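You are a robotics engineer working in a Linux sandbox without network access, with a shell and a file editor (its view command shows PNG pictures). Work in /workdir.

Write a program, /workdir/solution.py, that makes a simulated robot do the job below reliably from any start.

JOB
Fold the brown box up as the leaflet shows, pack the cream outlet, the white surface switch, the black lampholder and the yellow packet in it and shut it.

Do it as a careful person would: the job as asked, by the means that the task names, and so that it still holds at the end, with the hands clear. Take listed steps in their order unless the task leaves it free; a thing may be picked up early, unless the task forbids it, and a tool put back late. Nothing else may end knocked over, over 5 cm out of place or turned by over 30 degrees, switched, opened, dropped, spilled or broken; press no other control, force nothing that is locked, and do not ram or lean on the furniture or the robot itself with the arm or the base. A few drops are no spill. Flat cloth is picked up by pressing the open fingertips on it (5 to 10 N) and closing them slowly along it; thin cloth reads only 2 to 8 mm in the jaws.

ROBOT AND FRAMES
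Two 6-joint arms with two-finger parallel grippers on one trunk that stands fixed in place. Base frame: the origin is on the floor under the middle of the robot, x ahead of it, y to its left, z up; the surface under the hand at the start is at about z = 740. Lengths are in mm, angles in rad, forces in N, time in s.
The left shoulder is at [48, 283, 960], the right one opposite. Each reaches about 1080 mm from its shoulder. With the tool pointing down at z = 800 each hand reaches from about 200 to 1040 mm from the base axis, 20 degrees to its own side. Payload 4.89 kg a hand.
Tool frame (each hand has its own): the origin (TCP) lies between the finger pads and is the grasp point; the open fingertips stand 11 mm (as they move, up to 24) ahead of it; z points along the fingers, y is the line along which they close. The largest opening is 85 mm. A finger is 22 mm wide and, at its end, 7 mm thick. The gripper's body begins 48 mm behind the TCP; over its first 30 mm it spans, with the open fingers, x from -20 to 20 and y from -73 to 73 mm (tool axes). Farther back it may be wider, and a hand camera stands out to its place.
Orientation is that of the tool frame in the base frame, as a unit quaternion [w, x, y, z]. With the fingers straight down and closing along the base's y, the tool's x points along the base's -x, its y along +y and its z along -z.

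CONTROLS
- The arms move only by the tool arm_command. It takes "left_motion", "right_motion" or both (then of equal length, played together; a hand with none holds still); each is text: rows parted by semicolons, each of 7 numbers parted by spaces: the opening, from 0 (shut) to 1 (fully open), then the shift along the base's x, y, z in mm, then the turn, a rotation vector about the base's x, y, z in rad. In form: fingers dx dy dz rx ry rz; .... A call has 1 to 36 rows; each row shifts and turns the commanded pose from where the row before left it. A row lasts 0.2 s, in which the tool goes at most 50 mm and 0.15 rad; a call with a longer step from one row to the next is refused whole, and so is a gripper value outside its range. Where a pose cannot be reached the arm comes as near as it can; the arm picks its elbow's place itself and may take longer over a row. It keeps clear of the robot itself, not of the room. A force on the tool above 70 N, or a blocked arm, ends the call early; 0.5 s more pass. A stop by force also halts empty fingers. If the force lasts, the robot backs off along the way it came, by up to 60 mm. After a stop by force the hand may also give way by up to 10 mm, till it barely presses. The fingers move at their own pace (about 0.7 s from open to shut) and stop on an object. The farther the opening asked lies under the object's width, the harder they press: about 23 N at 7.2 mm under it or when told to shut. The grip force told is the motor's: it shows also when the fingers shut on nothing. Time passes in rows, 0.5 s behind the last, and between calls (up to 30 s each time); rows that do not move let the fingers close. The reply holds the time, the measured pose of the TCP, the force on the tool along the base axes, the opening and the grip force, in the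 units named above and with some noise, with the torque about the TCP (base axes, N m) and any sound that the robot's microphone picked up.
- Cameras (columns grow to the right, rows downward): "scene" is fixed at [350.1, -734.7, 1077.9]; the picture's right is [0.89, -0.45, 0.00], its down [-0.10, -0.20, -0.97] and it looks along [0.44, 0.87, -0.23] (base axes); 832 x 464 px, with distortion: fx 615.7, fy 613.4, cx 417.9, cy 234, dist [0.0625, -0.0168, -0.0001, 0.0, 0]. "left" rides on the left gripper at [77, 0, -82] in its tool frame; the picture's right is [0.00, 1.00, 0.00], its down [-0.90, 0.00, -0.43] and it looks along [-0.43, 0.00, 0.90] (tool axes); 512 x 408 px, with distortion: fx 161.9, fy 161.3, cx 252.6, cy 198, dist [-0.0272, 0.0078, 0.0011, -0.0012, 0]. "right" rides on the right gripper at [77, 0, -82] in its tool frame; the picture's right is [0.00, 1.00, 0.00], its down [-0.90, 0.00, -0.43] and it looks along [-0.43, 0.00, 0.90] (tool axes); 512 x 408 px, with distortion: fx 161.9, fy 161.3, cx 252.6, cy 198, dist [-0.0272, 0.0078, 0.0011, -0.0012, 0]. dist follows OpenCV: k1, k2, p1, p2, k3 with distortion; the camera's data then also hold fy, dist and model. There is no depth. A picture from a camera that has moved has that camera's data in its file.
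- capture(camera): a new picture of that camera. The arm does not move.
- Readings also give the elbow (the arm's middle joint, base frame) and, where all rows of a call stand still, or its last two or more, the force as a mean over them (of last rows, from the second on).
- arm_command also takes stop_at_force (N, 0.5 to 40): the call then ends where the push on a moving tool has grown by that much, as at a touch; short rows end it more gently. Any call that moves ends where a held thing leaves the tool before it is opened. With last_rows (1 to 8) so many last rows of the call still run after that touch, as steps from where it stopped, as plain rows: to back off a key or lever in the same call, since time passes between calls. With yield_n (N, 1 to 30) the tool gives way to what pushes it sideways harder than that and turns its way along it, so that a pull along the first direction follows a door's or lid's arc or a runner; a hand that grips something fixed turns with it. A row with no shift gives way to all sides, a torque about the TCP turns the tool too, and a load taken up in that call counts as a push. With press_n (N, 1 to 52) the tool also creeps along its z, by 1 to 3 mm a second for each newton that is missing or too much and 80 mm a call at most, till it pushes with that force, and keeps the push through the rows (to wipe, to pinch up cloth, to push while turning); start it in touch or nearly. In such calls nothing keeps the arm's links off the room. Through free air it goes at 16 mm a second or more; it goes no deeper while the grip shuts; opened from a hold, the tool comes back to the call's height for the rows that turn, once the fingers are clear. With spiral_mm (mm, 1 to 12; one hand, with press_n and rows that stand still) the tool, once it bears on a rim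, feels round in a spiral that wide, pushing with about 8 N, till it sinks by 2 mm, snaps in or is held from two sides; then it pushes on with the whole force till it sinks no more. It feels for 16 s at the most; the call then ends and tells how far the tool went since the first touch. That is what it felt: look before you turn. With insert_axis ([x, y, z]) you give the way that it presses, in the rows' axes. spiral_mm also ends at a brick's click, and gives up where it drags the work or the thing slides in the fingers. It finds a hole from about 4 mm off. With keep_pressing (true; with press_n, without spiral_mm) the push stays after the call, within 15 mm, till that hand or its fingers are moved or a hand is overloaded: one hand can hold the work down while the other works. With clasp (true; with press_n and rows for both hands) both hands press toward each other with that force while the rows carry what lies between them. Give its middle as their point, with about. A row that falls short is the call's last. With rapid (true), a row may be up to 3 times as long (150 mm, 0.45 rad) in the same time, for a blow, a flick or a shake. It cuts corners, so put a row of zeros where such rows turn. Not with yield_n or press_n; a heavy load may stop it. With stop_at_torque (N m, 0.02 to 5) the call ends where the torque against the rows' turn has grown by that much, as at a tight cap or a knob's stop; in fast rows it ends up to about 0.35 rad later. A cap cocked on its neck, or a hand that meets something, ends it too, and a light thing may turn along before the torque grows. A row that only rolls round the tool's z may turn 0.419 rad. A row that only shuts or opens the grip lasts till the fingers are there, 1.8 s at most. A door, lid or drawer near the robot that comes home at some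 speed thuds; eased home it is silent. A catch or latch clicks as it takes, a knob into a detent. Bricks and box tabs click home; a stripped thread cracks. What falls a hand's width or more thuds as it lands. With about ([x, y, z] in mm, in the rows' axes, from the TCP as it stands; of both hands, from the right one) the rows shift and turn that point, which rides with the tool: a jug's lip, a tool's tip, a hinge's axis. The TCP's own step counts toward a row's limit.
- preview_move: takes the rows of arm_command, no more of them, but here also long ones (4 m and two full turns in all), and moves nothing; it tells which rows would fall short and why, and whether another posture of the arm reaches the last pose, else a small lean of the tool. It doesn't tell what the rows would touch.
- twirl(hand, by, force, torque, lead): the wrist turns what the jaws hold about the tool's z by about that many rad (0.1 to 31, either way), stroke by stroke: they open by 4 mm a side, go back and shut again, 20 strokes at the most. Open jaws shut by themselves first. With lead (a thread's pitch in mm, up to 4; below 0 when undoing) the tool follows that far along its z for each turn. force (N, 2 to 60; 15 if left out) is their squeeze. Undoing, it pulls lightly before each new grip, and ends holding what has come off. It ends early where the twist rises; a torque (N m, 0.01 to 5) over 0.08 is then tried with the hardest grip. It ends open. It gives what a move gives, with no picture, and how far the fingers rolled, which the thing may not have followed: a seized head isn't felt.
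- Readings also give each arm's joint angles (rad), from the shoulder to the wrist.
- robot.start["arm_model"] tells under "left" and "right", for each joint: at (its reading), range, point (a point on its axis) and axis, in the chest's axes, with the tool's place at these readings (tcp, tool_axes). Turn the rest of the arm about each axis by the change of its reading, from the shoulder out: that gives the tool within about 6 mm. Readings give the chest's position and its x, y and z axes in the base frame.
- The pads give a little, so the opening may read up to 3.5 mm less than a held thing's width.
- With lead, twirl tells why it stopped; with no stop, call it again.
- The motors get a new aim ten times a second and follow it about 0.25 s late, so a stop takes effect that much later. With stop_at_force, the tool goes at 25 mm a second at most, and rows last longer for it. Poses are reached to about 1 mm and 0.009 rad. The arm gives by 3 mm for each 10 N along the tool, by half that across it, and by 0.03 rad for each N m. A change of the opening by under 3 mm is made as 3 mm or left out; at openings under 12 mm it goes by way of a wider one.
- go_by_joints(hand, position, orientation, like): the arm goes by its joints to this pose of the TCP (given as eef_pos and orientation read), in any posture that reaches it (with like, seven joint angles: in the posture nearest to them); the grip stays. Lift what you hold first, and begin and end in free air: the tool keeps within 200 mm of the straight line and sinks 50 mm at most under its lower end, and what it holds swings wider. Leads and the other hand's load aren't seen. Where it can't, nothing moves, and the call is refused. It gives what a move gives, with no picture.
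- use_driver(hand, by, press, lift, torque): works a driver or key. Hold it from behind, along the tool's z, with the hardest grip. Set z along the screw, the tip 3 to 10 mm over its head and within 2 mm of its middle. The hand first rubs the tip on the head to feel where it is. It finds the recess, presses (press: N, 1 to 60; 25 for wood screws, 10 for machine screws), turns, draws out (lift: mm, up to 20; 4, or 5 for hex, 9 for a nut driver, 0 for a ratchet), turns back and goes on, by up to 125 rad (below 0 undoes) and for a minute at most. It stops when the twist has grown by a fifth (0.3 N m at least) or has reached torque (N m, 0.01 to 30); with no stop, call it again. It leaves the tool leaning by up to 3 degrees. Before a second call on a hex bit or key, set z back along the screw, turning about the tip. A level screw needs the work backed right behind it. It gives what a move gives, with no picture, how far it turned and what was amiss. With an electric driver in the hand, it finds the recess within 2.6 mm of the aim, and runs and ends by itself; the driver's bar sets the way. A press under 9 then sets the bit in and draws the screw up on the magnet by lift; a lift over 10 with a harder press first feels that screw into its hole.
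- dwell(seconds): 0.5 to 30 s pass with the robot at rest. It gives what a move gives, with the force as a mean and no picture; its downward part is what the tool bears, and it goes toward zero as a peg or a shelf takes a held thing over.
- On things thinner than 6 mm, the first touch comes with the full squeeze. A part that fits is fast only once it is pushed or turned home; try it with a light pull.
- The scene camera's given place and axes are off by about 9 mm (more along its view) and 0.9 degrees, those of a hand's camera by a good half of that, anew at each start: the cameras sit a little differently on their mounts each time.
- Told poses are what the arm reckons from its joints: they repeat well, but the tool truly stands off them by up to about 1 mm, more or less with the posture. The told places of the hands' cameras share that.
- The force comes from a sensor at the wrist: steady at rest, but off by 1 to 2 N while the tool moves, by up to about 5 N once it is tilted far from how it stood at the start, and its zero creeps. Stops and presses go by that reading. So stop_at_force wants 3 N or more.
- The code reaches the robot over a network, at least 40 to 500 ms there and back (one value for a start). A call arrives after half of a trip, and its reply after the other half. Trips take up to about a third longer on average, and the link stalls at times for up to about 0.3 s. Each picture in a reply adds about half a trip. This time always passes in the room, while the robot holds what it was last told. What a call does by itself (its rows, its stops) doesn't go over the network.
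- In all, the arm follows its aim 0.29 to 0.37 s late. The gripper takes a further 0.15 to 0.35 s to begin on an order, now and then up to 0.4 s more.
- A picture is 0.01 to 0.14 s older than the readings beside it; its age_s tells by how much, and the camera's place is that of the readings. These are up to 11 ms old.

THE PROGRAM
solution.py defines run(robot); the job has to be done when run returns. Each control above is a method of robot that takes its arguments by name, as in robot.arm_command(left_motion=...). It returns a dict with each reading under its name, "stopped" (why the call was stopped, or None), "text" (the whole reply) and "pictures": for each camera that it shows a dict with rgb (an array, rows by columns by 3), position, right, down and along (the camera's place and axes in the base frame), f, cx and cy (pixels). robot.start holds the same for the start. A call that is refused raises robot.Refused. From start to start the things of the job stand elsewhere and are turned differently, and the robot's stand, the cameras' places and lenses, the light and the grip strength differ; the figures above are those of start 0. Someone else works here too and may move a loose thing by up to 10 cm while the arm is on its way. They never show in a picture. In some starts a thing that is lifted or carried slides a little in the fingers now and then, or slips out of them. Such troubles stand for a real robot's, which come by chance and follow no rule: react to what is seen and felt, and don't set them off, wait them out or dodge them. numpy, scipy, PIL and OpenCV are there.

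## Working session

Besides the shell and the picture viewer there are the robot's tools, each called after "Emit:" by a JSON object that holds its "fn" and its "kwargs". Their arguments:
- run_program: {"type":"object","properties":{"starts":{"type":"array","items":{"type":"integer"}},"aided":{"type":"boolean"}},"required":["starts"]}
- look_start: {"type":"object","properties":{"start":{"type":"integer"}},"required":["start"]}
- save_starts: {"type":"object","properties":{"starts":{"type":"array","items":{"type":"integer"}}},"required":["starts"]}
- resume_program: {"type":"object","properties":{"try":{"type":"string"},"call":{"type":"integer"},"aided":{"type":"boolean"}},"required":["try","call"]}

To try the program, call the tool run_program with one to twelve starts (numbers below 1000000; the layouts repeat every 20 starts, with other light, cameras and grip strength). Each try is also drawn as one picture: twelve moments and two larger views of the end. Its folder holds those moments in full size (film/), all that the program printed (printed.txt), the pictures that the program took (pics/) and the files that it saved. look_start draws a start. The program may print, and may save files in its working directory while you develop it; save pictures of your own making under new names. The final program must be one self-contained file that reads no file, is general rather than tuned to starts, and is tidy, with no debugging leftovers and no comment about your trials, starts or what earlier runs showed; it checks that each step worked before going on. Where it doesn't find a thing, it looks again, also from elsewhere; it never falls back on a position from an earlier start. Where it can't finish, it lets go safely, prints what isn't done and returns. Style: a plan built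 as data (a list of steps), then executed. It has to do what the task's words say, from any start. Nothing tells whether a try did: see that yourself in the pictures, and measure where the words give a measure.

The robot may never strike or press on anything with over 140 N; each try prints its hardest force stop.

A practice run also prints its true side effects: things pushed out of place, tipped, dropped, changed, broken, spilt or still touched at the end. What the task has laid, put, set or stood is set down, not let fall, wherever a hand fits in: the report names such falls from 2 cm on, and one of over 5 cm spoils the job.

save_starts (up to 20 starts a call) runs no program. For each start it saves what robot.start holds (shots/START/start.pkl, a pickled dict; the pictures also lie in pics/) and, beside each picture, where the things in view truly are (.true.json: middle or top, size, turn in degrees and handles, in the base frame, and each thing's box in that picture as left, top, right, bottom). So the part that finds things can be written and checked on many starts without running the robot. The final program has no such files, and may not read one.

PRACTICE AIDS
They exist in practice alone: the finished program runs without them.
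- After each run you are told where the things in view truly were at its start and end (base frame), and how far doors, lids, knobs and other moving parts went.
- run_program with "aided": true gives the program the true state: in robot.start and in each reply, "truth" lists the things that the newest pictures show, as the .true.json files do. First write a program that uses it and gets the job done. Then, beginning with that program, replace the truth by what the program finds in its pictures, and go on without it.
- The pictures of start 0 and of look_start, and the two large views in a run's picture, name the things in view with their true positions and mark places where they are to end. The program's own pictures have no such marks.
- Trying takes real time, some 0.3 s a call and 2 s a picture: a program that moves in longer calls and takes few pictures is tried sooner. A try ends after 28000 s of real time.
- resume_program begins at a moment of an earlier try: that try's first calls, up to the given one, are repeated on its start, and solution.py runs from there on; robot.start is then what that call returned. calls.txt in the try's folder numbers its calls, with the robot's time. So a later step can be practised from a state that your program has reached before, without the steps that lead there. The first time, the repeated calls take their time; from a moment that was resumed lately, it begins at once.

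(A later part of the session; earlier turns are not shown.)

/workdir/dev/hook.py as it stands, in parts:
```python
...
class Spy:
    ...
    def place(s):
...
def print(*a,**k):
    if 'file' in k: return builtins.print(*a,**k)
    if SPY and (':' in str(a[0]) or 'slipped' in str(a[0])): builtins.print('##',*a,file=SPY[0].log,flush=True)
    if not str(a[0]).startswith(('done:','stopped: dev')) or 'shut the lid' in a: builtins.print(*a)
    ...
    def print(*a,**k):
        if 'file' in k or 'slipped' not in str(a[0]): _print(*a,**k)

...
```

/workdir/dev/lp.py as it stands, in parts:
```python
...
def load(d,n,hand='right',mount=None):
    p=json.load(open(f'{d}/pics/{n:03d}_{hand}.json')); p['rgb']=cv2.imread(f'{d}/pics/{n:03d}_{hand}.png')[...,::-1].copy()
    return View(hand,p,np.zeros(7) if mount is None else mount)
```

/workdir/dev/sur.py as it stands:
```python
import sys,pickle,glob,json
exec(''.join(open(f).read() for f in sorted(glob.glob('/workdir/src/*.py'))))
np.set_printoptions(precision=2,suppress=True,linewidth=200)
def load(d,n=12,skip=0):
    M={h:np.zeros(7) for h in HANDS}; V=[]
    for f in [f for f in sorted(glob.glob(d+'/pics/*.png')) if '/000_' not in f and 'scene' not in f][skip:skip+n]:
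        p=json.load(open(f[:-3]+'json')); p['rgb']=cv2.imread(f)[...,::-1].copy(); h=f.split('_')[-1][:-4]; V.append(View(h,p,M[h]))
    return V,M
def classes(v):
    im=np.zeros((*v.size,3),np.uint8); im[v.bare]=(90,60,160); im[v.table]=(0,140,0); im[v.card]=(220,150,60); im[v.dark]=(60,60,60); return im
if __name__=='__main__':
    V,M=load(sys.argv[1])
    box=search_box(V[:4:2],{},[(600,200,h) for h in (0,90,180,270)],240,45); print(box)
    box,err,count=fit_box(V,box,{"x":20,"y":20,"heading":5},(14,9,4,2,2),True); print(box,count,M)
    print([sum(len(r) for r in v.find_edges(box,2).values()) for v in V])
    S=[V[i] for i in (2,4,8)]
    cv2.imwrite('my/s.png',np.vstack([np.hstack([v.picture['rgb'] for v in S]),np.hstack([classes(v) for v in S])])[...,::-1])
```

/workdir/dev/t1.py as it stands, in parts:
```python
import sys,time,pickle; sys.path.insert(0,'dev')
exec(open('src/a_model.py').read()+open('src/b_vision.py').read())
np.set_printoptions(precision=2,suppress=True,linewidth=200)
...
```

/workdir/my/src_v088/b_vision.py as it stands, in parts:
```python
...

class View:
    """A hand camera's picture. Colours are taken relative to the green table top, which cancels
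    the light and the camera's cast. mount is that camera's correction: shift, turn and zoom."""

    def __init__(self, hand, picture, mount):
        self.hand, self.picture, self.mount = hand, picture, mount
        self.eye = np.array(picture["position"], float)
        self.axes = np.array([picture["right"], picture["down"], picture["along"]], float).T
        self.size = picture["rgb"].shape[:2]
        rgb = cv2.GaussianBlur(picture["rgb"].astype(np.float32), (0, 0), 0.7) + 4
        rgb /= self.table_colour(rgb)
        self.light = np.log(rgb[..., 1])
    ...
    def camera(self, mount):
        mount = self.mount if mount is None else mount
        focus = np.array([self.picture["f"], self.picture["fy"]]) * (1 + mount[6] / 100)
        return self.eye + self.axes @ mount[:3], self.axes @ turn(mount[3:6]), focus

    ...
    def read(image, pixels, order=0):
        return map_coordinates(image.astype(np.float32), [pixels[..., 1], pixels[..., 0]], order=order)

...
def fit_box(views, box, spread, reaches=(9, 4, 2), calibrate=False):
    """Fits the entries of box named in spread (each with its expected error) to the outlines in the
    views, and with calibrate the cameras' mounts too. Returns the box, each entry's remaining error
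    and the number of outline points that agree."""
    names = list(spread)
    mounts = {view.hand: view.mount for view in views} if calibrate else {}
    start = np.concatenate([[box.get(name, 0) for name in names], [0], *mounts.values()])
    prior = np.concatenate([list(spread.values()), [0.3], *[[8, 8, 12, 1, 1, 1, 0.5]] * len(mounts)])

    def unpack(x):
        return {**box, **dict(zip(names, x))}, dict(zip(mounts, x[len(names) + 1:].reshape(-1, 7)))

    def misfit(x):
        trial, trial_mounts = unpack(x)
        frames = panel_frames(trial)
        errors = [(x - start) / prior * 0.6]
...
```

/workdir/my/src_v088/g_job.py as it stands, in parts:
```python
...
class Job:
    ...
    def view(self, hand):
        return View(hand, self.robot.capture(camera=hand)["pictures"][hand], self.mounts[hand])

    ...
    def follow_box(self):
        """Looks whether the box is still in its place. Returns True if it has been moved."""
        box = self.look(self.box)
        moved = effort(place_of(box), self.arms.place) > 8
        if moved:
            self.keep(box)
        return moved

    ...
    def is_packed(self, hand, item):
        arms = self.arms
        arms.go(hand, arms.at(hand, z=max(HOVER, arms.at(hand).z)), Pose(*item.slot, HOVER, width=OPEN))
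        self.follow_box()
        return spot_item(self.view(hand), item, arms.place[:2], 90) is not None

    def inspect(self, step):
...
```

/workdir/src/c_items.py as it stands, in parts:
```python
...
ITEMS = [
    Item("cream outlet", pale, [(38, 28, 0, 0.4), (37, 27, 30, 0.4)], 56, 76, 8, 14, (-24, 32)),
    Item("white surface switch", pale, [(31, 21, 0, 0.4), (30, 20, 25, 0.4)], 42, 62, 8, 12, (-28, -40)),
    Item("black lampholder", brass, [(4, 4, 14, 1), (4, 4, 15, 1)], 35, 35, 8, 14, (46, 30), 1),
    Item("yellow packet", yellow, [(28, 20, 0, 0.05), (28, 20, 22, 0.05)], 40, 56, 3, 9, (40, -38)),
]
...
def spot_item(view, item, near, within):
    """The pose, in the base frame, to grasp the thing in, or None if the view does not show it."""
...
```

```bash
cd /workdir && cat src/e_room.py src/f_steps.py
```

```text
# ------------------------------------------------------------------------------------ making room

class Room:
    """What stands round the box. All that the views do not show as bare table counts as tall, and
    so does all behind it; only the board with its things is low."""

    CELL, CORNER, SHAPE = 4, np.array([100, -500]), (280, 350)

    def __init__(self, views, box, board):
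        cells = grid(*map(np.arange, self.SHAPE)) * self.CELL + self.CORNER
        free = np.zeros(len(cells), bool)
        for view in views:
            blank = cv2.dilate(view.silhouette(box), np.ones((5, 5), np.uint8))
            bare = cv2.blur(np.float32(view.table | (blank > 0)), (3, 3))
            slant = np.linalg.norm(cells - view.eye[:2], axis=1) / (view.eye[2] - TABLE)
            free |= np.all([view.read(bare, view.project(at_height(cells, TABLE + z))) > 0.6
                            for z in (0, np.clip(70 * (slant - 0.25), 0, 70))], 0)
        free = cv2.morphologyEx(np.uint8(free).reshape(self.SHAPE), cv2.MORPH_CLOSE, np.ones((3, 3))) > 0
        middle = int((box["y"] - self.CORNER[1]) / self.CELL)
        first = np.argmax(free[:, middle - 50:middle + 50].mean(1) > 0.7)
        self.edge = self.CORNER[0] + first * self.CELL - 25
        free[:first + 3] = True
        beyond = np.max(abs(lay(cells - board[:2], (0, 0, -board[2]))) - BOARD, 1).reshape(self.SHAPE)
        tall = np.maximum.accumulate(~free & (beyond > 14), 0)
        self.gaps = {name: (distance_transform_edt(~taken) - distance_transform_edt(taken)) * self.CELL
                     for name, taken in (("tall", tall), ("any", tall | (beyond < 0)))}

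    def gap(self, kind, points, places):
        cells = (lay(points, places) - self.CORNER) / self.CELL
        gaps = map_coordinates(self.gaps[kind], cells.reshape(-1, 2).T, order=1, mode="nearest")
        return gaps.reshape(cells.shape[:-1])

    def card_margin(self, box, places):
        """By how much the box, at each of the places, is clear of things and of the table's edge."""
        rim, places = rim_points(box), places[..., None, :]
        clear = self.gap("any", rim[:, :2], places) - np.where(rim[:, 2] > TABLE + 65, 45, 6)
        corners = lay(PANELS["bottom"].outline, places)[..., 0]
        return np.minimum(clear.min(-1), corners.min(-1) - self.edge - 6)

    def hand_margin(self, hand, pose, places):
        """By how much the hand, at a pose in the box frame, is clear of things and within its reach."""
        def point(*offset):
            return pose[:3] + tool_axes(pose) @ offset

        margins = [self.gap("tall", point(77, 0, -106)[:2], places) - 35]
        for s in (1, -1):
            finger = point(0, s * (pose.width / 2 + 3), 0)
            margins.append(self.gap("tall", point(0, s * 30, -90)[:2], places) - 42)
            margins.append(self.gap("any" if finger[2] < 50 else "tall", finger[:2], places) - 17)
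        if pose.z <= 0:
            margins.append(abs(lay(pose[:2], places)[..., 0] - self.edge) - 22)
        wrist = point(0, 0, -WRIST)
        xy = lay(wrist[:2], places)
        away = {name: np.linalg.norm(xy - base, axis=-1) for name, base in ARM_BASE.items()}
        spare = wrist_reach(wrist[2]) + (35 if pose.z < TRAVEL else 90) - away[hand]
        return np.min([*margins, away["left"] - 290, away["right"] - 290, xy[..., 0] - 210, spare], 0)

    def step_margin(self, step, box, places):
        worker, holder, pin = step.hand, OTHER[step.hand], step.hold[0]
        margins = [self.hand_margin(hand, pose, places) for hand, poses in ((worker, step.work), (holder, step.hold))
                   for pose in [*poses, *lookouts(hand, *step.look)]]
        margins += [arms_margin({worker: pose, holder: pin}, places) for pose in [step.work[0], *step.near]]
        margins.append(arms_margin({worker: lookouts(worker, *step.look)[0], holder: pin._replace(z=TRAVEL)}, places))
        margins += [self.step_margin(later, box, places) for later in step.then]
        return np.min([*margins, self.card_margin(box, places), 3 * (32 - abs(places[..., 2]))], 0)

    def station(self, steps, box):
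        """Where to lay the box so that as many of the next steps as can be have room.
        Returns that place and the steps that it serves."""
        places = grid(self.edge + np.arange(90, 340, 8), box["y"] + np.arange(-160, 161, 8),
                      np.arange(-25, 26, 5))
        margins = np.minimum.accumulate([self.step_margin(step, shape, places)
                                         for step, shape in zip(steps, shapes_before(steps, box))], 0)
        served = np.maximum(np.sum(margins > 8, 0), 1)
        spare = np.minimum(margins[served - 1, np.arange(len(places))], 25)
        best = np.argmax(15 * served + np.where(spare > 8, 2, 20) * (spare - 8) - effort(place_of(box), places) / 12)
        return places[best], steps[:served[best]]

    def next_place(self, box, goal):
        """Where to slide the box next, on a short way to the goal along which it meets nothing."""
        start = place_of(box)
        vias = start + grid(np.arange(-120, 121, 30), np.arange(-180, 181, 30),
                            np.linspace(0, goal[2] - start[2], 5))
        vias = np.vstack([goal, vias[effort(start, vias) > 25]])
        share = np.linspace(0, 1, 9)[:, None, None]
        margins = self.card_margin(box, np.vstack([start + share * (vias - start), vias + share * (goal - vias)]))
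        clear = np.minimum(margins.min(0), min(margins[0, 0] - 2, margins[-1, 0] - 2, 15))
        via = vias[np.argmax(20 * clear - effort(start, vias) - effort(vias, goal))]
        return start + (via - start) * min(1, 170 / max(effort(start, via), 1))


def arm_line(hand, pose, places):
    """The corners of an arm's middle line, from its shoulder to its flange, with the box at each of the places."""
    cap, wrist, flange = (at_height(lay(point[:2], places), point[2])
                          for point in pose[:3] - np.outer([WRIST + 20, WRIST, WRIST - 100], tool_axes(pose)[:, 2]))
    shoulder = at_height(ARM_BASE[hand], SHOULDER)
    x, y, _ = np.moveaxis(wrist - shoulder, -1, 0)
    bearing = np.arctan2(y, x) - SIDE[hand] * np.arctan2(np.hypot(x, y), 130)
    inward = np.stack([np.cos(bearing), np.sin(bearing), 0 * bearing], -1)
    back = SIDE[hand] * np.cross(flange - wrist, inward)
    back /= np.linalg.norm(back, axis=-1, keepdims=True)
    out = wrist + 100 * back - 127 * inward - shoulder
    slack = np.maximum(408 ** 2 / np.sum(out ** 2, -1, keepdims=True) - 0.25, 0)
    elbow = shoulder + 0.53 * out + SIDE[hand] * np.cross(inward, out) * np.sqrt(slack)
    return np.array([shoulder + 138 * inward, elbow + 138 * inward, elbow, shoulder + out,
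                     wrist + 120 * back, wrist, cap, flange])


def arms_margin(poses, places):
    """By how much each arm's wrist is clear of the other arm's links, with the hands at these poses."""
    lines, margins = [arm_line(hand, pose, places) for hand, pose in poses.items()], []
    for line, other in (lines, lines[::-1]):
        wrist = np.concatenate([np.linspace(other[-4], other[-3], 4), other[-2:]])
        for start, link, radius in zip(line, np.diff(line, axis=0), (50, 55, 40, 40, 40, 40, 40)):
            points = wrist - start
            share = np.sum(points * link, -1, keepdims=True) / np.sum(link ** 2, -1, keepdims=True)
            margins.append(np.linalg.norm(points - np.clip(share, 0, 1) * link, axis=-1).min(0) - radius - 48)
    return np.min(margins, 0)


def effort(start, goal):
    return np.linalg.norm((goal - start)[..., :2], axis=-1) + 3 * abs(goal - start)[..., 2]


def lookouts(hand, x, y):
    """Where a hand waits and looks from, above its own side of the box, and where it takes a second look."""
    return Pose(x, y * SIDE[hand], TRAVEL), Pose(x - 65, (y - 40) * SIDE[hand], TRAVEL)


def folded(box, step):
    return box | {name: fold.angle for name, fold in step.folds.items()} | step.sets


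def shapes_before(steps, box):
    for step in steps:
        yield box
        box = folded(box, step)


# -------------------------------------------------------------------------------------- the steps

FINGER = 11.0


def outward(hand):
    """The roll at which a hand's jaws close along x and its camera points away from the other hand."""
    return -90 * SIDE[hand]


def steps_between(start, end, size):
    return np.linspace(start, end, int(abs(end - start) / size) + 2)


class Crease:
    """Poses of shut fingers across a hinge: out is from the hinge to the side of the fingers."""

    def __init__(self, job, step, name, length):
        self.arms, self.hand, self.pose, self.length = job.arms, step.hand, step.work[0], length
        self.out = PANELS[name].out
        self.foot = self.pose[:2] - self.out * ((self.pose[:2] - PANELS[name].hinge) @ self.out)
        self.edge, self.z = length, 0

    def __call__(self, out, z):
        x, y = self.foot + self.out * (out + FINGER)
        return self.pose._replace(x=x, y=y, z=z)

    def now(self):
        pose = self.arms.at(self.hand)
        return (pose[:2] - self.foot) @ self.out - FINGER, pose.z

    def catch(self, out, up, bite):
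        """Sets the fingers down beside an edge that rests at out, up, and feels for it.
        Near the table they go slowly, for they chatter on it."""
        arms, hand = self.arms, self.hand
        beside, z = out + 4 + up / 5, max(up - 10, -5)
        arms.go(hand, self(beside, z + 70))
        if arms.touch(hand, self(beside, z + 14), 8, 5):
            raise Failed("something lies beside the edge")
        arms.push(hand, self(beside, max(z, 3.5)), step=3)
        arms.push(hand, self(beside, z), step=1, still=2)
        self.z = self.now()[1]
        arms.push(hand, self(beside, self.z), self(out - bite, self.z), step=1 + up / 10, still=4)
        self.edge = self.now()[0]

    def rim(self, angle):
        return self.length * np.array([cos(angle), sin(angle)])

    def arc(self, start, end):
        return [self.rim(a) - self.rim(start) for a in steps_between(start, end, 5)]

    def along(self, way, bite):
        return [self(self.edge - bite + out, self.z + up) for out, up in way]

    def drag(self, way, bite, still=4):
        """Takes the edge along by friction, through points (out, up) from where it rests. The fingers
        aim bite mm into the card, and the arm's give makes the force. Returns whether it is still there."""
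        poses = self.along(way, bite)
        self.arms.push(self.hand, poses[0], step=1.5, still=2)
        self.arms.push(self.hand, *poses[1:], step=5, still=still)
        return self.arms.force(self.hand)[:2] @ self.out > 3

    def loosen(self, way, bite, rest):
        """Only the very fingertips get hold of a flat edge. This raises it a little and eases it
        back to the height rest, where it stays and can be held firmly."""
        outs, ups = np.transpose(way)
        for depth in (bite, 1.3 * bite, 1.5 * bite):
            held = self.drag(way, depth, still=10)
            back = [self.along([(np.interp(up, ups, outs), up)], share * depth)[0]
                    for up, share in zip(np.linspace(ups[-1], rest, 5), (1, 0.7, 0.45, 0.2, 0))]
            self.arms.push(self.hand, *back, *self.along([(0, rest), (0, 3)], -3), step=4)
            if held:
                self.z += 0.5
                self.arms.push(self.hand, *self.along([(0, 0)], -3), step=1)
                return
            self.catch(self.length, 0, bite)
        raise Failed("the edge does not come up")

    def bend(self, start, end, radius):
        """Follows a standing panel from one angle to another."""
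        way = []
        for a in steps_between(start, end, 10):
            if a <= 90:
                out, z = self.length * cos(a), min(self.length * sin(a) - 10, radius * sin(a) + 1)
            else:
                out, z = radius * cos(a), radius * sin(a) + CARD / 2 * (1 - cos(a))
            way.append(self(out + CARD / 2 * sin(a), max(z, 1)))
        self.arms.push(self.hand, *way, step=20)


def fold_over(job, step):
    """Bends one panel past its mark, holds it till the crease has set and lets it back gently."""
    (name, fold), = step.folds.items()
    length = np.max((PANELS[name].outline - PANELS[name].hinge) @ PANELS[name].out)
    crease, now = Crease(job, step, name, length), job.box.get(name, 0)
    job.pin(step)
    if now < 30:
        crease.catch(*crease.rim(now), 5)
        if now < 12:
            crease.loosen(crease.arc(0, 21), 7.5, 9)
        crease.drag(crease.arc(max(now, 6), 50), 5.5)
        now, peak = 50, fold.peak
    else:
        job.arms.go(step.hand, crease(length * cos(now) + 15, 65), crease(length * cos(now) + 15, 25), step=20)
        peak = min(fold.peak + (fold.angle - now) / 0.6, fold.peak + 12)
    crease.bend(now, peak, length * 0.73)
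    job.arms.wait(12)
    crease.bend(peak, min(55, fold.angle - 20), length * 0.73)


def turn_in_ears(job, step):
    """Sweeps each ear of a side inward and pinches it against the side, then straightens the side."""
    arms, hand, s = job.arms, step.hand, SIDE[step.hand]
    job.pin(step, 25)
    for end in (-1, 1):
        def jaws(x, y, z=9, width=50, lean=0):
            return Pose(end * x, s * y, z, 0, 0, s * lean, width)

        arms.go(hand, jaws(135, 137, 70, 22, 12))
        if arms.touch(hand, jaws(135, 137, 11, 22, 12), 8, 5):
            raise Failed("something lies beside the ear")
        arms.push(hand, jaws(135, 130, 11, 22, 12), jaws(135, 128, 11, 50, 12), still=2)
        arms.push(hand, *[jaws(x, y, 11, lean=12) for x, y in [(135, 122), (129, 100), (116, 85)]],
                  jaws(100, 84.5), jaws(56, 84.5), step=6, swing=3)
        arms.push(hand, jaws(56, 84.5, width=18), still=14)
        arms.push(hand, jaws(56, 84.5), still=4)
        arms.push(hand, jaws(75, 84.5, 90), step=6)
    clear = Pose(0, s * 125, 35, outward(hand))
    arms.go(hand, clear._replace(z=90), clear)
    arms.push(hand, clear._replace(y=s * 101), still=2)
    arms.push(hand, clear)


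def straddle(hand, y, x, z, tilt, width):
    """Open jaws across a wall that runs along y, with the tip of the pad on the -x side at x, z."""
    return Pose(x + width / 2 * cos(tilt), y, z + width / 2 * sin(tilt), outward(hand), -tilt, 0, width)


def raise_front_wall(job, step):
    """Lifts the front wall by the edge of its inner wall, on a way that curls the inner wall over."""
    wall, top = (job.box.get(name, 0) for name in step.folds)
    out, up = 49.3 * cos(wall) + 53.3 * cos(wall + top), 49.3 * sin(wall) + 53.3 * sin(wall + top)
    crease = Crease(job, step, "front wall", 102.6)
    job.pin(step)
    crease.catch(out, up, 4)
    if up < 6:
        crease.loosen([(0, 0), (-0.4, 8.5), (-1.8, 17)], 4, 4)
    curl = [(102, 8.5), (99, 23), (93, 35), (84, 42), (72, 47), (57, 54), (37, 63), (15, 68), (-7, 69), (-28, 65)]
    crease.drag([(0, 0)] + [(x - out, z - crease.z) for x, z in curl if x < out - 0.5 and z > crease.z], 5)
    job.arms.wait(10)
< truncated lines 292-308 >
..., 52, 20), jaws(-125, 48, 30), jaws(-100, 46, 30), step=5, swing=3)
    roll = [(32, 30, 54), (25, 27, 54), (22, 24, 51), (17, 20, 46), (17, 16, 43), (17, 12, 39), (18, 6, 33)]
    pinch = [(20, 0, 26), (7, 0, 29), (7, 0, 24), (7, 0, 18), (7, 0, 12), (7, 0, 6)]
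    for z, tilt, width in roll + pinch:
        arms.push(hand, jaws(-86 if tilt else -84, z, tilt, width), step=5, swing=3, still=2)
        if arms.reading[hand + "_grip_width"] > width + 9:
            raise Failed("the inner wall jams in the jaws")
    arms.push(hand, jaws(-90, 7, 0, 22), still=3)
    top = Pose(-78, 30, 52, outward(hand), width=0)
    arms.go(hand, jaws(-90, 115, 0, 22), top._replace(z=115), step=25)
    arms.press(hand, top, 30)


def along_lid(wall, lid, length):
    """Out from the back wall's hinge and up, of the point that lies length into the lid."""
    return np.array([cos([wall, wall + lid]), sin([wall, wall + lid])]) @ (49.2, length)


def raise_back_wall(job, step):
    """Lifts the lid a little by the edge of its flap, hooks a leaning finger under its wing and
    swings it up until the back wall stands."""
    arms, hand = job.arms, step.hand

    def hook(wall, lid, y):
        out, up = along_lid(wall, lid, 118)
        return Pose(88.5 + out, y, max(up - 20 + (min(y, 129) - 129) / 0.58, 8), outward(hand), 0, 30)

    job.pin(step)
    wall, lid = (job.box.get(name, 0) for name in ("back wall", "lid"))
    edge = along_lid(wall, lid, 194.1)
    if edge[1] < 42:
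        crease = Crease(job, step, "back wall", 243.3)
        crease.catch(*edge, 3.5)
        way = [along_lid(*shape, 194.1) - edge for shape in [(3, 4), (6, 10), (7, 16), (7, 22), (7, 29)]]
        crease.loosen([(0, 0)] + [point for point in way if point[1] > 0], 3.5, 52 - edge[1])
        arms.go(hand, crease(250, 110))
        wall, lid = 0, 15
    clear = hook(wall, lid, 152)
    arms.go(hand, clear._replace(z=clear.z + 90), clear._replace(z=clear.z + 10))
    arms.push(hand, clear, step=4)
    arms.touch(hand, hook(wall, lid, 129), 4, 4)
    way = [hook(a, np.interp(a, [wall, wall + 10], [lid, 24]), np.interp(a, [wall + 5, wall + 40], [129, 121]))
           for a in steps_between(wall, 86, 5)]
    arms.push(hand, *way, step=12)
    arms.wait(2)
    arms.push(hand, *[hook(a, 14, 121) for a in steps_between(86, 30, 5)], step=12)
    arms.go(hand, hook(30, 14, 160), Pose(40, 185, TRAVEL, outward(hand)))


def lay_lid_down(job, step):
    """Presses the lid back on to the table, where its flap and wings can be creased."""
    arms, hand = job.arms, step.hand
    crease = Crease(job, step, "back wall", 100)
    job.pin(step)
    way = [crease(100 * cos(a) - 2 * FINGER, 100 * sin(a) + CARD) for a in steps_between(72, 2, 8)]
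    arms.go(hand, way[0])
    arms.push(hand, *way, step=12)
    arms.push(hand, way[-1]._replace(z=CARD - 5), step=1)
    arms.wait(12)
    arms.push(hand, arms.at(hand, z=50), step=5)


def raise_lid(job, step):
    """Takes the lid by its left wing and stands it up until the back wall's crease has set."""
    arms, hand = job.arms, step.hand

    def on_wing(a, width, back=0):
        out, up = 130 + back * sin(20), 16 + back * cos(20)
        return Pose(81.5 + out * cos(a) - up * sin(a), 87.5 if width == 0 else 92,
                    CARD / 2 + out * sin(a) + up * cos(a), 0, 20 - a, 0, width)

    job.pin(step)
    now = job.box["back wall"] + 0.6 * job.box["lid"]
    arms.go(hand, on_wing(now, 44, 50))
    if arms.touch(hand, on_wing(now, 44), 8, 5):
        raise Failed("the fingers land on the wing")
    arms.push(hand, on_wing(now, 0), still=5)
    arms.push(hand, *[on_wing(a, 0) for a in steps_between(now, 90, 5)], step=20, swing=3.5)
    arms.wait(10)
    arms.push(hand, *[on_wing(a, 0) for a in steps_between(90, 56, 5)], step=20, swing=3.5)
    arms.push(hand, on_wing(56, 44), still=5)
    arms.go(hand, on_wing(56, 44, 60), Pose(40, 130, 200))


def take(arms, hand, item, grasp):
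    """Grips a thing by its sides or, if the fingers have no room there, by its ends.
    Returns the thing's size between the jaws."""
    crosswise = grasp.roll - np.copysign(90, grasp.roll + arms.place[2])
    for roll, size, play in ((grasp.roll, item.width, 16), (grasp.roll, item.width, 6), (crosswise, item.length, 9)):
        pose = grasp._replace(roll=roll, width=min(size + play, OPEN))
        arms.go(hand, arms.at(hand, z=HOVER), pose._replace(z=HOVER))
        arms.touch(hand, pose, 6, 5)
        if arms.at(hand).z < pose.z + 6:
            if abs(arms.grip(hand, size - item.squeeze) - size) < 6:
                return size
            arms.grip(hand, pose.width)
            raise Failed(f"the {item.name} is not in the jaws")
    raise Failed(f"the fingers have no room round the {item.name}")


def set_down(arms, hand, item, size):
    """Lowers a held thing until it stands, a little farther on if it meets a wall or its neighbour."""
    x = arms.at(hand).x
    for shift in (0, 8, -8):
        arms.push(hand, arms.at(hand, x=x + shift, z=arms.at(hand).z + abs(shift)), still=1)
        arms.sync(hand)
        if not arms.touch(hand, arms.at(hand, z=item.grasp + 13), 5, 5):
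            arms.touch(hand, arms.at(hand, z=item.grasp - 4), 3)
        if arms.at(hand).z < item.grasp + 18:
            break
    arms.grip(hand, size + 8)


def carry(job, hand, item, size, goal):
    """Takes a held thing over the box's side, clear of the lid, and sets it down. Returns False if it is lost."""
    arms, lost = job.arms, False
    above = goal._replace(z=item.grasp + 70, width=size - item.squeeze)
    try:
        lost = (arms.push(hand, arms.at(hand, z=above.z), step=15, carrying=True)
                or arms.push(hand, above._replace(x=20, y=-110), above, step=25, still=1, carrying=True)
                or job.follow_box() and arms.push(hand, above, step=25, still=1, carrying=True))
    finally:
        if lost:
            print(f"the {item.name} has slipped out of the jaws")
        else:
            set_down(arms, hand, item, size)
    return not lost


def lay_flat(job, hand, item):
    """Looks for a thing that has tumbled on its way to the box, takes it back and tips it over there."""
    arms, home, standing = job.arms, job.homes.get(item.name), on_its_side(item)

    def beside_home(out, z=HOVER):
        return arms.from_base(shifted(Pose(out, 0, z), (home.x, home.y, wrap(home.roll + 90, 180))))

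    grasp = None
    if home and item.length > item.width:
        grasp = job.reach_for(hand, standing, np.linspace(arms.place[:2], home[:2], 5), 100)
    if not grasp:
        raise Failed(f"the {item.name} is not to be seen")
    off_wall = np.copysign(5, grasp.y - PANELS["right side"].hinge[1])
    size = take(arms, hand, standing, grasp._replace(y=grasp.y + off_wall))
    goal = beside_home(15) if size == standing.width else beside_home(15)._replace(roll=arms.from_base(home).roll)
    carry(job, hand, standing, size, goal)
    top = BOARD_TOP + item.width
    arms.go(hand, arms.at(hand, z=HOVER), beside_home(66))
    if not arms.touch(hand, beside_home(66, top - 10), 5, 5):
        arms.push(hand, beside_home(40, top - 10), beside_home(5, top + 6), step=2, stop_at_force=12)


def pack(job, step):
    """Takes a thing from where it lies and sets it down in its slot. Held by its ends it does not
    go in there, so it is first put where it can be taken by its sides."""
    arms, hand, item = job.arms, step.hand, step.item
    arms.go(OTHER[hand], step.hold[0])
    arms.go(hand, Pose(0, -190, TRAVEL, width=OPEN))
    round_board = job.board[:2] + [(30, 0), (30, 110), (-70, 60), (-70, -60), (30, -110)]
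    for _ in range(4):
        grasp = job.reach_for(hand, item, [*round_board, arms.place[:2]], 260)
        if not grasp:
            lay_flat(job, hand, item)
            continue
        job.homes.setdefault(item.name, shifted(grasp, arms.place))
        size, goal = take(arms, hand, item, grasp), Pose(*item.slot, 0)
        if size > item.width and item is ITEMS[-1]:
            goal = arms.from_base(Pose(*job.board[:2], 0))
        elif size > item.width:
            goal = goal._replace(x=4, roll=np.copysign(90, arms.at(hand).roll))
        if carry(job, hand, item, size, goal) and size == item.width:
            return


def behind_lid(hand, angle, lid, width, inset, tilt):
    """Open jaws whose far pad lies on the outside of the lid, inset from the flap's crease.
    angle is the lid's slope, of which at least lid is in the lid's own crease."""
    wall, out = min(90, angle - lid), 152.9 - inset
    x = 81.5 + 49.2 * cos(wall) + out * cos(angle) + CARD / 2 * sin(angle)
    z = CARD / 2 + 49.2 * sin(wall) + out * sin(angle) - CARD / 2 * cos(angle)
    return straddle(hand, 35, x - width * cos(tilt), z - width * sin(tilt), tilt, width)


def shut(job, step):
    """Pushes the lid over, squeezes its flap in behind the front wall and presses the lid home.
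    The other hand first holds the front wall down and then backs the box up from behind."""
    arms, hand, other = job.arms, step.hand, OTHER[step.hand]
    lid = job.box["lid"]
    slope = job.box["back wall"] + lid

    def on_lid(angle, width=76, tilt=-15):
        return behind_lid(hand, angle, lid, width, np.interp(angle, [90, 128], [12, 35]), tilt)

    def press_on(poses, force):
        if arms.push(hand, *poses, step=3, swing=3, stop_at_force=force):
            raise Failed("the lid catches on the box")

    pin, backstop, behind = step.hold
    over = rim_points(job.box)[:, 2].max() - TABLE + 30
    arms.go(hand, arms.at(hand, z=over))
    job.pin(step, 20)
    clear = behind_lid(hand, slope - 10, lid, 76, 0, -15)
    arms.go(hand, clear._replace(z=over), clear, step=20)
    try:
        arms.push(hand, *map(on_lid, steps_between(slope - 5, 125, 5)), step=10)
        press_on(map(on_lid, (128, 131, 134, 137)), 8)
        for width in (68, 60, 53):
            arms.push(hand, on_lid(137, width), still=2)
        arms.go(other, pin._replace(x=pin.x - 15, z=pin.z + 15), pin._replace(x=-110, y=-170, z=110, width=40),
                behind, behind._replace(y=-100, z=70), backstop._replace(x=behind.x))
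        arms.push(other, backstop, step=5)
        tuck = [(141, 52, -9), (145, 49, -2), (149, 46, 6), (153, 43, 14), (156, 42, 18)]
        home = [(-67, 62, 25), (-68, 58, 20), (-76, 57, 10)]
        press_on([on_lid(*shape) for shape in tuck] + [straddle(hand, 35, *point, 42) for point in home], 12)
        arms.push(hand, *[straddle(hand, 35, -76, z, 0, 42) for z in (54, 50)], step=3, swing=3, stop_at_force=10)
        arms.wait(10)
    finally:
        if arms.at(other).x > 0:
            arms.go(other, backstop._replace(x=behind.x), step=3)
            arms.go(other, behind._replace(y=-100, z=70), behind)
        arms.push(hand, arms.at(hand, z=arms.at(hand).z + 25), step=3)
        arms.go(hand, arms.at(hand, z=250), step=15)


# --------------------------------------------------------------------------------------- the plan

# work and hold: the outermost poses of the working hand and of the other; hold[0] pins the box.
# look: the place from which the result is inspected. folds: the hinge angles that are then measured.
# sets: those that follow from them. near: where the working hand comes nearest to the pinning arm.
# then: later steps that need room at the same place.
Step = namedtuple("Step", "name action hand work hold look folds sets near then item", defaults=({}, {}, (), (), None))
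Fold = namedtuple("Fold", "angle least most peak", defaults=(-20, 180, None))


def pin_at(hand, x, y, width=60, roll=None):
    return [Pose(x, y, CARD, outward(hand) if roll is None else roll, width=width)]


def side_step(hand):
    s = SIDE[hand]
    return Step(f"raise the {hand} side", fold_over, hand, [Pose(0, s * 160, 0, outward(hand))],
                pin_at(OTHER[hand], 0, -s * 55), (60, 120), {f"{hand} side": Fold(81, 70, 100, 136)},
                near=[Pose(0, s * 78, 27)])


def ears_step(hand):
    s = SIDE[hand]
    return Step(f"turn in the {hand} ears", turn_in_ears, hand,
                [Pose(x, s * 135, 11, 0, 0, s * 12, 40) for x in (-135, 135)],
                pin_at(OTHER[hand], 0, -s * 55), (60, 120),
                {f"{hand} front ear": Fold(88, 60), f"{hand} back ear": Fold(88, 60), f"{hand} side": Fold(80, 74)},
                near=[Pose(x, s * 84, 9) for x in (-100, -56, 56, 100)])


def wing_step(hand):
    s = SIDE[hand]
    return Step(f"fold the {hand} wing", fold_over, hand, [Pose(205, s * 148, 0, outward(hand))],
                pin_at(OTHER[hand], 195, -s * 55, 50), (220, 120), {f"{hand} wing": Fold(93, 86, 110, 159)})


FRONT_WALL = Step("raise the front wall", raise_front_wall, "left", [Pose(-199, 18, 0)],
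                  pin_at("right", 45, -30, 30, 135), (55, 120), {"front wall": Fold(44, 32), "wall top": Fold(45, 32)},
                  near=[Pose(-59, 18, 65)])

SHUT = Step("shut the lid", shut, "left",
            [behind_lid("left", 40, 13, 76, 0, -15), straddle("left", 35, -67, 62, 25, 42)],
            [Pose(-80, -45, 52, 0, -30, 0, 50), Pose(93.9, 5, 30, 0, 0, -25, 40), Pose(120, -170, 110, 0, 0, -25, 40)],
            (20, 200), {"back wall": Fold(89, 85), "lid": Fold(91, 86)}, {"flap": 88},
            near=[Pose(207, 130, 205, -90, 15)])


def pack_step(item):
    """A box with things in it is not slid again, so packing needs the room for all that follows."""
    slots = [Pose(*each.slot, 15, width=each.width) for each in ITEMS]
    return Step(f"pack the {item.name}", pack, "right", slots, [Pose(0, 230, TRAVEL)], SHUT.look,
                then=[SHUT], item=item)


PLAN = [
    side_step("right"),
    side_step("left"),
    ears_step("left"),
    ears_step("right"),
    FRONT_WALL,
    Step("roll in the inner wall", roll_in_inner_wall, "left",
         [straddle("left", 30, -190, 58, 10, 42), straddle("left", 30, -125, 48, 30, 42)], FRONT_WALL.hold, (55, 120),
         {"front wall": Fold(90, 84)}, {"wall top": 90, "inner wall": 90, "left side": 89, "right side": 89},
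         FRONT_WALL.near),
    Step("raise the back wall", raise_back_wall, "left", [Pose(341, 30, 0), Pose(252, 152, 8, -90, 0, 30)],
         pin_at("right", -40, -15, 40, 0), (40, 150), {"back wall": Fold(32, 22), "lid": Fold(26)}),
    Step("lay the lid down", lay_lid_down, "left", [Pose(102, 55, 98), Pose(170, 55, CARD)],
         pin_at("right", -40, -15, 40, 0), (40, 150), {"back wall": Fold(8, -5, 20), "lid": Fold(10)}),
    Step("fold the flap", fold_over, "left", [Pose(345, 35, 0)], pin_at("right", 165, -45), (240, 120),
         {"flap": Fold(68, 58, 88, 118)}, near=[Pose(282, 35, 28)]),
    wing_step("left"),
    wing_step("right"),
    Step("stand the lid up", raise_lid, "left", [Pose(230, 92, 60, 0, 20, 0, 44), Pose(65, 88, 131, 0, -70)],
         pin_at("right", 0, -45, 50), (40, 120), {"back wall": Fold(42, 30), "lid": Fold(0)},
         near=[Pose(178, 88, 90, 0, -15), Pose(153, 88, 111, 0, -30)]),
    *map(pack_step, ITEMS),
    SHUT,
]
```

```bash
cd /workdir && sed -n 150,172p src/f_steps.py; ls dev; cat dev/lp.py; cat dev/respot.py; ls -t my/*.py | head; ls runs | tail -25
```

```text
    curl = [(102, 8.5), (99, 23), (93, 35), (84, 42), (72, 47), (57, 54), (37, 63), (15, 68), (-7, 69), (-28, 65)]
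    crease.drag([(0, 0)] + [(x - out, z - crease.z) for x, z in curl if x < out - 0.5 and z > crease.z], 5)
    job.arms.wait(10)
    job.arms.push(step.hand, crease(0, 80), crease(38, 95), crease(68, 100), step=15)


def roll_in_inner_wall(job, step):
    """One finger stands the front wall up while the other rolls the inner wall over the ears. The
    jaws then pinch both walls together, and a push from above clicks the tabs in."""
    arms, hand = job.arms, step.hand

    def jaws(x, z, tilt, width=42):
        return straddle(hand, 30, x, z, tilt, width)

    if job.inspect(FRONT_WALL):
        job.pin(step)
    else:
        raise_front_wall(job, FRONT_WALL)
    arms.go(hand, jaws(-190, 110, 10), jaws(-190, 58, 10))
    arms.push(hand, jaws(-170, 52, 20), jaws(-125, 48, 30), jaws(-100, 46, 30), step=5, swing=3)
    roll = [(32, 30, 54), (25, 27, 54), (22, 24, 51), (17, 20, 46), (17, 16, 43), (17, 12, 39), (18, 6, 33)]
    pinch = [(20, 0, 26), (7, 0, 29), (7, 0, 24), (7, 0, 18), (7, 0, 12), (7, 0, 6)]
    for z, tilt, width in roll + pinch:
aa2.py
aa3.py
aa4.py
armarm.py
armaudit.py
audit.py
blue.py
build.sh
dry.py
e1.py
e2.py
e3.py
e4.py
e5.py
e6.py
e7.py
e_516.py
endview.py
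fit0.py
fp.py
hook.py
lib0.py
lifts.py
look.py
lp.py
mis.py
mkstate.py
plansim.py
relook.py
respot.py
roomviz.py
spotviz.py
step.sh
sur.py
sur2.py
surv.py
surv2.py
surv3.py
surv4.py
sv2.py
sv3.py
t1.py
t2.py
t3.py
t4.py
t5.py
t5r.py
t6.py
t7.py
t8.py
t9.py
truth.py
tumb.py
viz.py
x1.py
x2.py
x3.py
x_ear.py
xb.sh
import json,glob,cv2,numpy as np
exec(''.join(open(f).read() for f in sorted(glob.glob('/workdir/src/*.py'))))
def load(d,n,hand='right',mount=None):
    p=json.load(open(f'{d}/pics/{n:03d}_{hand}.json')); p['rgb']=cv2.imread(f'{d}/pics/{n:03d}_{hand}.png')[...,::-1].copy()
    return View(hand,p,np.zeros(7) if mount is None else mount)
import sys,pickle,glob
exec(''.join(open(f).read() for f in sorted(glob.glob('/workdir/src/*.py'))))
from multiprocessing import Pool
np.set_printoptions(precision=1,suppress=True,linewidth=200)
def one(f):
    d=pickle.load(open(f,'rb')); v=View(*d['view']); item=[i for i in ITEMS if i.name==d['item']][0]
    t=d['truth'][item.name]; r=spot_item(v,item,d['near'],d['within'])
    if t is None: return None
    kind={260:'far',130:'close'}.get(d['within'],'slot')
    there=np.linalg.norm(np.array(t['centre'][:2])-d['near'])<d['within']
    if r is None: return f,item.name,kind,there,None
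    fw=v.axes[:2,2]; a=np.degrees(np.arctan2(fw[1],fw[0]))
    e=lay(np.array([r.x,r.y])-t['centre'][:2],(0,0,-a))
    return f,item.name,kind,there,np.array([*e,wrap(r.roll-t['yaw']-90,item.period),r.z-item.grasp-(t['centre'][2]-740)])
fs=sorted(f for t in sys.argv[1:] for f in glob.glob(f'/workdir/runs/{t}*/spot*.pkl'))
R=[r for r in Pool(4).map(one,fs) if r]
for it in ITEMS:
    for k in ('far','close','slot'):
        S=[r for r in R if r[1]==it.name and r[2]==k]; E=np.array([r[4] for r in S if r[4] is not None])
        print(it.name[:6],k,len(S),'mean',E.mean(0),'sd',E.std(0),'max',abs(E[:,:3]).max(0),'missed',[r[0].split('runs/')[1] for r in S if r[3] and r[4] is None][:5])
print([(r[0].split('runs/')[1],r[2],int(np.hypot(*r[4][:2]))) for r in R if r[4] is not None and np.hypot(*r[4][:2])>15])
my/solution_v088.py
my/b_vision_v0.py
my/a_model_v0.py
087_start449
087_start452
087_start454
087_start457
088_start441
088_start500
088_start501
088_start502
088_start503
088_start508
088_start511
088_start519
089_start504
089_start505
089_start506
089_start507
089_start509
089_start510
089_start512
089_start513
089_start514
089_start515
089_start516
089_start517
090_start516
```

```bash
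cd /workdir && python - <<'E'
import re
p='src/g_job.py'; s=open(p).read()
old='''        self.follow_box()
        return spot_item(self.view(hand), item, arms.place[:2], 90) is not None
'''
new='''        close = self.view(hand)
        self.follow_box()
        return any(spot_item(view, item, arms.place[:2], 90) for view in (close, self.view(hand)))
'''
assert old in s
open(p,'w').write(s.replace(old,new))
E
cat dev/surv4.py | head -60; python dev/respot.py 079 087 2>&1 | cut -c1-220
```

```text
import sys; sys.path.insert(0,'dev')
from surv2 import *
np.set_printoptions(precision=2,suppress=True,linewidth=200,sign=' ',floatmode='fixed')
for d,s in runs():
    V,st=survey_views(d); T=start_truth(s%20); o=f'{s} tab{np.int32(View.table_colour(V[1].picture["rgb"].astype(np.float32)+4))}'
    def col(v,p): px=v.project(p); return np.array([np.median(v.read(a,px)) for a in (v.red,v.blue,v.light)])
    o+=f" card{col(V[0],at_height(lay(grid(np.arange(-60,200,10),np.arange(-60,61,10)),place_of(st['box'])),TABLE))}"
    v=V[1] if T['cream outlet']['centre'][0]>560 else V[3]
    for n,z in (('white surface switch',35),('cream outlet',40)):
        t=T[n]; o+=f" {n[:5]}{col(v,at_height(lay(grid(np.arange(-14,15,4),np.arange(-20,21,4)),(*t['centre'][:2],t['yaw'])),TABLE+z))}"
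    o+=f" board{col(v,at_height(lay(grid(np.arange(-85,86,5),[-100,0,100]),st['board']),TABLE+10))}"
    print(o)
cream  far 18 mean [ -0.9  -0.8  -0.4 -14.5] sd [0.9 2.2 0.7 2.4] max [3.  9.2 1.7] missed []
cream  close 19 mean [ -0.9  -0.4   0.1 -15. ] sd [0.8 0.5 0.6 0.3] max [3.6 1.4 1.6] missed []
cream  slot 17 mean [ -0.3  -0.2  -0.1 -15.4] sd [0.8 0.7 0.5 0.2] max [1.4 1.8 1.2] missed []
white  far 17 mean [ -0.6  -0.4   1.2 -13. ] sd [0.7 0.6 0.9 0. ] max [2.  1.5 2.7] missed []
white  close 20 mean [ -0.7  -0.1  -0.5 -13. ] sd [0.8 0.6 1.6 0. ] max [2.7 2.3 6.4] missed []
white  slot 15 mean [  0.5  -0.2   0.4 -13.6] sd [0.9 0.6 0.8 0.2] max [3.  1.4 2.4] missed []
black  far 18 mean [ -0.3   0.2   0.  -16. ] sd [0.9 0.9 0.3 0. ] max [2.3 1.8 0.5] missed []
black  close 18 mean [ -1.    0.1   0.  -16. ] sd [0.6 0.5 0.2 0. ] max [2.4 1.1 0.4] missed ['079_start423/spot0595_8.pkl', '079_start430/spot0615_8.pkl']
black  slot 15 mean [ -0.5   0.1   0.  -17.2] sd [0.6 0.5 0.3 0.1] max [2.1 1.  0.4] missed []
yellow far 16 mean [ -0.1  -0.2  -0.2 -11. ] sd [0.8 1.1 1.7 0. ] max [1.7 2.7 4.5] missed []
yellow close 18 mean [ -1.3   0.2   0.2 -11. ] sd [5.1 1.3 0.5 0. ] max [22.2  5.1  1.5] missed []
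yellow slot 16 mean [-2.  -0.   0.4 -7.9] sd [2.5 0.7 0.5 4.2] max [4.9 1.5 1. ] missed []
[('079_start420/spot0674_11.pkl', 'close', 22)]
```

```bash
cd /workdir && cat dev/mis.py | head -40; grep -h "yellow" runs/089_start504/*.txt | head -5; cat shots/0/pics/*right.true.json 2>/dev/null | python -c "
import json,sys
d=json.load(sys.stdin)
for t in (d if isinstance(d,list) else d.get('things',d)):
    if 'yellow' in json.dumps(t): print(t)"
```

```text
import sys,pickle,glob
exec(''.join(open(f).read() for f in sorted(glob.glob('/workdir/src/*.py'))))
np.set_printoptions(precision=1,suppress=True)
_fit=fit_item
def fit_item(view,item,outline,floor):
    r=_fit(view,item,outline,floor)
    if np.hypot(*(r[1][:2]-T['centre'][:2]))<25: print('   floor %.0f mis %.1f'%(floor,r[0]),r[1][:2]-T['centre'][:2],' alt',[round(float(_fit(view,item,outline,f)[0]),1) for f in (0,5,10,15)])
    return r
for f in sys.argv[1:]:
    d=pickle.load(open(f,'rb')); v=View(*d['view']); item=[i for i in ITEMS if i.name==d['item']][0]; T=d['truth'][item.name]
    print(f); spot_item(v,item,d['near'],d['within'])
not done: pack the black lampholder, pack the yellow packet, shut the lid
{'name': 'yellow packet', 'centre': [625.0, -127.0, 761.0], 'size': [40.0, 56.0, 22.0], 'yaw': -90.0, 'tilt': 0, 'foot_top_z': [750.0, 772.0], 'box': [295, 116, 322, 146]}
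```

```bash
cd /workdir && cat > dev/mis2.py <<'E'
import sys,pickle,glob
exec(''.join(open(f).read() for f in sorted(glob.glob('/workdir/src/*.py'))))
np.set_printoptions(precision=2,suppress=True,linewidth=200)
_fit=fit_item
for a,b in ((28,20),(28.5,20.5),(29,21)):
    res={}
    for f in sorted(glob.glob('/workdir/runs/0[78]*/spot*.pkl')):
        d=pickle.load(open(f,'rb'))
        if d['item']!='yellow packet' or d['truth'].get('yellow packet') is None: continue
        T=d['truth']['yellow packet']
        if abs(T.get('tilt',0))>5: continue
        try: v=View(*d['view'])
        except Exception as e: continue
        item=ITEMS[3]._replace(rings=[(a,b,0,.05),(a,b,22,.05)]); got=[]
        def fit_item(view,item,outline,floor):
            r=_fit(view,item,outline,floor)
            if np.hypot(*(r[1][:2]-T['centre'][:2]))<15: got.append((r[0],np.hypot(*(r[1][:2]-T['centre'][:2]))))
            return r
        spot_item(v,item,d['near'],d['within'])
        if got: res.setdefault({260:'far',130:'close'}.get(d['within'],'slot'),[]).append(min(got))
    for k,r in res.items():
        r=np.array(r); print(a,b,k,len(r),'misfit',np.percentile(r[:,0],[50,90,100]),'err',np.percentile(r[:,1],[50,90,100]))
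E
python dev/mis2.py
```

```text
28 20 far 49 misfit [1.1  5.62 7.66] err [1.31 6.11 8.37]
28 20 close 42 misfit [0.85 1.13 1.18] err [0.73 4.72 4.96]
28 20 slot 35 misfit [1.   1.27 1.34] err [1.72 5.33 5.75]
28.5 20.5 far 49 misfit [0.7  6.7  8.68] err [1.11 6.2  8.37]
28.5 20.5 close 42 misfit [0.45 0.63 1.42] err [0.71 1.66 4.89]
28.5 20.5 slot 35 misfit [0.7  1.49 1.59] err [1.38 5.32 5.84]
29 21 far 49 misfit [0.57 7.81 9.75] err [1.15 6.29 8.4 ]
29 21 close 42 misfit [0.24 0.37 1.99] err [0.75 1.89 4.76]
29 21 slot 35 misfit [0.41 2.05 2.15] err [1.01 5.25 5.79]
```

```bash
cd /workdir && sed -i 's/\[(28, 20, 0, 0.05), (28, 20, 22, 0.05)\]/[(28.5, 20.5, 0, 0.05), (28.5, 20.5, 22, 0.05)]/' src/c_items.py && sed -i 's/for a,b in .*/for a,b in ((28.5,20.5),):/; s/^        if got: res/        if got and min(got)[0]>1.3: print(f,d["within"],np.array(min(got)),T.get("tilt"),T["centre"])\n        if got: res/' dev/mis2.py && python dev/mis2.py
```

```text
/workdir/runs/078_start402/spot0607_10.pkl 260 [1.84 2.17] 0 [545.0, -187.0, 761.0]
/workdir/runs/079_start328/spot0594_11.pkl 260 [1.68 2.9 ] 0 [629.0, -294.0, 761.0]
/workdir/runs/084_start423/spot0981_101.pkl 260 [6.29 5.9 ] 0 [638.0, 108.0, 754.0]
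/workdir/runs/084_start423/spot1009_105.pkl 260 [6.58 5.61] 0 [639.0, 104.0, 754.0]
/workdir/runs/084_start423/spot1014_107.pkl 130 [1.36 4.89] 0 [639.0, 104.0, 754.0]
/workdir/runs/084_start423/spot1038_109.pkl 260 [4.39 3.88] 0 [639.0, 104.0, 754.0]
/workdir/runs/085_start423/spot0740_34.pkl 15 [1.52 5.51] 0 [638.0, 106.0, 754.0]
/workdir/runs/085_start423/spot0744_35.pkl 260 [7.15 7.42] 0 [638.0, 106.0, 754.0]
/workdir/runs/085_start423/spot0762_38.pkl 15 [1.45 5.33] 0 [638.0, 106.0, 754.0]
/workdir/runs/085_start423/spot0766_39.pkl 260 [7.74 7.73] 0 [638.0, 106.0, 754.0]
/workdir/runs/085_start423/spot0784_42.pkl 15 [1.54 5.84] 0 [638.0, 107.0, 754.0]
/workdir/runs/085_start423/spot0788_43.pkl 260 [8.53 7.94] 0 [638.0, 107.0, 754.0]
/workdir/runs/085_start423/spot0793_45.pkl 130 [1.42 4.68] 0 [638.0, 107.0, 754.0]
/workdir/runs/085_start423/spot0806_46.pkl 15 [1.59 5.31] 0 [638.0, 106.0, 754.0]
/workdir/runs/085_start423/spot0810_47.pkl 260 [8.68 8.37] 0 [638.0, 106.0, 754.0]
/workdir/runs/085_start423/spot0832_51.pkl 260 [8.47 8.16] 0 [638.0, 106.0, 754.0]
/workdir/runs/085_start423/spot0850_54.pkl 15 [1.56 5.35] 0 [638.0, 106.0, 754.0]
28.5 20.5 far 49 misfit [0.7  6.7  8.68] err [1.11 6.2  8.37]
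28.5 20.5 close 42 misfit [0.45 0.63 1.42] err [0.71 1.66 4.89]
28.5 20.5 slot 35 misfit [0.7  1.49 1.59] err [1.38 5.32 5.84]
```

```bash
cd /workdir && python - <<'E'
def sub(p,old,new):
    s=open(p).read(); assert s.count(old)==1,(p,old,s.count(old)); open(p,'w').write(s.replace(old,new))
p='src/b_vision.py'
sub(p,'''class View:
    """A hand camera's picture. Colours are taken relative to the green table top, which cancels
    the light and the camera's cast. mount is that camera's correction: shift, turn and zoom."""
''','''# How far off a hand camera may be: its shift and turn on the hand, its zoom in %, its arm's shift in x and y.
MOUNT_SPREAD = [8, 8, 12, 1, 1, 1, 0.5, 1, 1]


class View:
    """A hand camera's picture. Colours are taken relative to the green table top, which cancels
    the light and the camera's cast. mount is that camera's correction."""
''')
sub(p,"return self.eye + self.axes @ mount[:3], self.axes","return self.eye + self.axes @ mount[:3] + (*mount[7:], 0), self.axes")
sub(p,"*[[8, 8, 12, 1, 1, 1, 0.5]] * len(mounts)]","MOUNT_SPREAD * len(mounts)]")
sub(p,".reshape(-1, 7)",".reshape(-1, len(MOUNT_SPREAD))")
sub('src/g_job.py',"np.zeros(7)","np.zeros(len(MOUNT_SPREAD))")
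E
cat dev/plansim.py | head -40; dev/build.sh; awk 'length>120' solution.py
```

```text
# the planner on the real maps, with the capsule model's gap of each step at its station
import sys; argv=sys.argv
exec(open('/workdir/dev/armaudit.py').read()); __name__='__main__'
from multiprocessing import Pool
import time,warnings; warnings.simplefilter('ignore')
def one(d):
    st=pickle.load(open(d+'/state0.pkl','rb')); r=Room.__new__(Room); r.__dict__.update(st['room']); box=dict(st['box']); out=d[-3:]+':'; T=0; low=99
    for i,step in enumerate(PLAN):
        m=r.step_margin(step,box,place_of(box))
        if m<=-1 and i<=12:
            t=time.time(); g,served=r.station(PLAN[i:],box); T=max(T,time.time()-t); box.update(zip(PLACE,g))
            out+=f' |{i}+{len(served)}({g[0]:.0f},{g[1]:.0f},{g[2]:.0f})'; m=r.step_margin(step,box,place_of(box))
        if m<5 and i not in (13,14,15): out+=f' m{i}={m:.0f}'
        if i not in (5,10,12,13,14,15):
            w=worst(i,place_of(box))
            if w[0]<12: out+=f' G{i}={w[0]:.0f}{w[1]}/{w[2]}'
        box=folded(box,step)
    return out+f' {T:.0f}s'
for o in Pool(2).imap(one,sorted((f for t in argv[1:] for f in glob.glob(f'runs/{t}*') if glob.glob(f+'/state0.pkl')),key=lambda d:int(d[-3:])%20)): print(o)
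```

```bash
cd /workdir && cat dev/mkstate.py; ls runs/089_start504/pics | head -40 | tr '\n' ' '
```

```text
# mkstate.py runs/DIR STEP... : job state pickles for a try that ran without the hook
import sys
argv=sys.argv; __name__='x'
exec(open('/workdir/dev/sur.py').read())
d=argv[1]; V,M=load(d)
job=Job.__new__(Job); job.mounts=M; job.arms=type('A',(),{})()
place=place_of(search_box(V[:4:2],{},grid([600],[200],[0,90,180,270]),240,45))
assert job.calibrate(V,place)
board=find_board(V[1:4:2])[1]; room=Room(V,job.box,board)
for s in map(int,argv[2:]):
    box=list(shapes_before(PLAN,job.box))[s]
    pickle.dump(dict(mounts=M,box=box,board=board,room=room.__dict__,loaded=s>12,aim={h:(0,0,0,0,0,0,0) for h in HANDS}),open(f'{d}/state{s}.pkl','wb'))
print(job.box,M)
000_left.json 000_left.png 000_right.json 000_right.png 000_scene.json 000_scene.png 003_left.json 003_left.png 004_right.json 004_right.png 007_left.json 007_left.png 008_right.json 008_right.png 012_left.json 012_left.png 015_left.json 015_left.png 018_left.json 018_left.png 020_left.json 020_left.png 024_right.json 024_right.png 027_right.json 027_right.png 030_right.json 030_right.png 032_right.json 032_right.png 043_left.json 043_left.png 045_right.json 045_right.png 074_left.json 074_left.png 075_right.json 075_right.png 077_left.json 077_left.png 
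```

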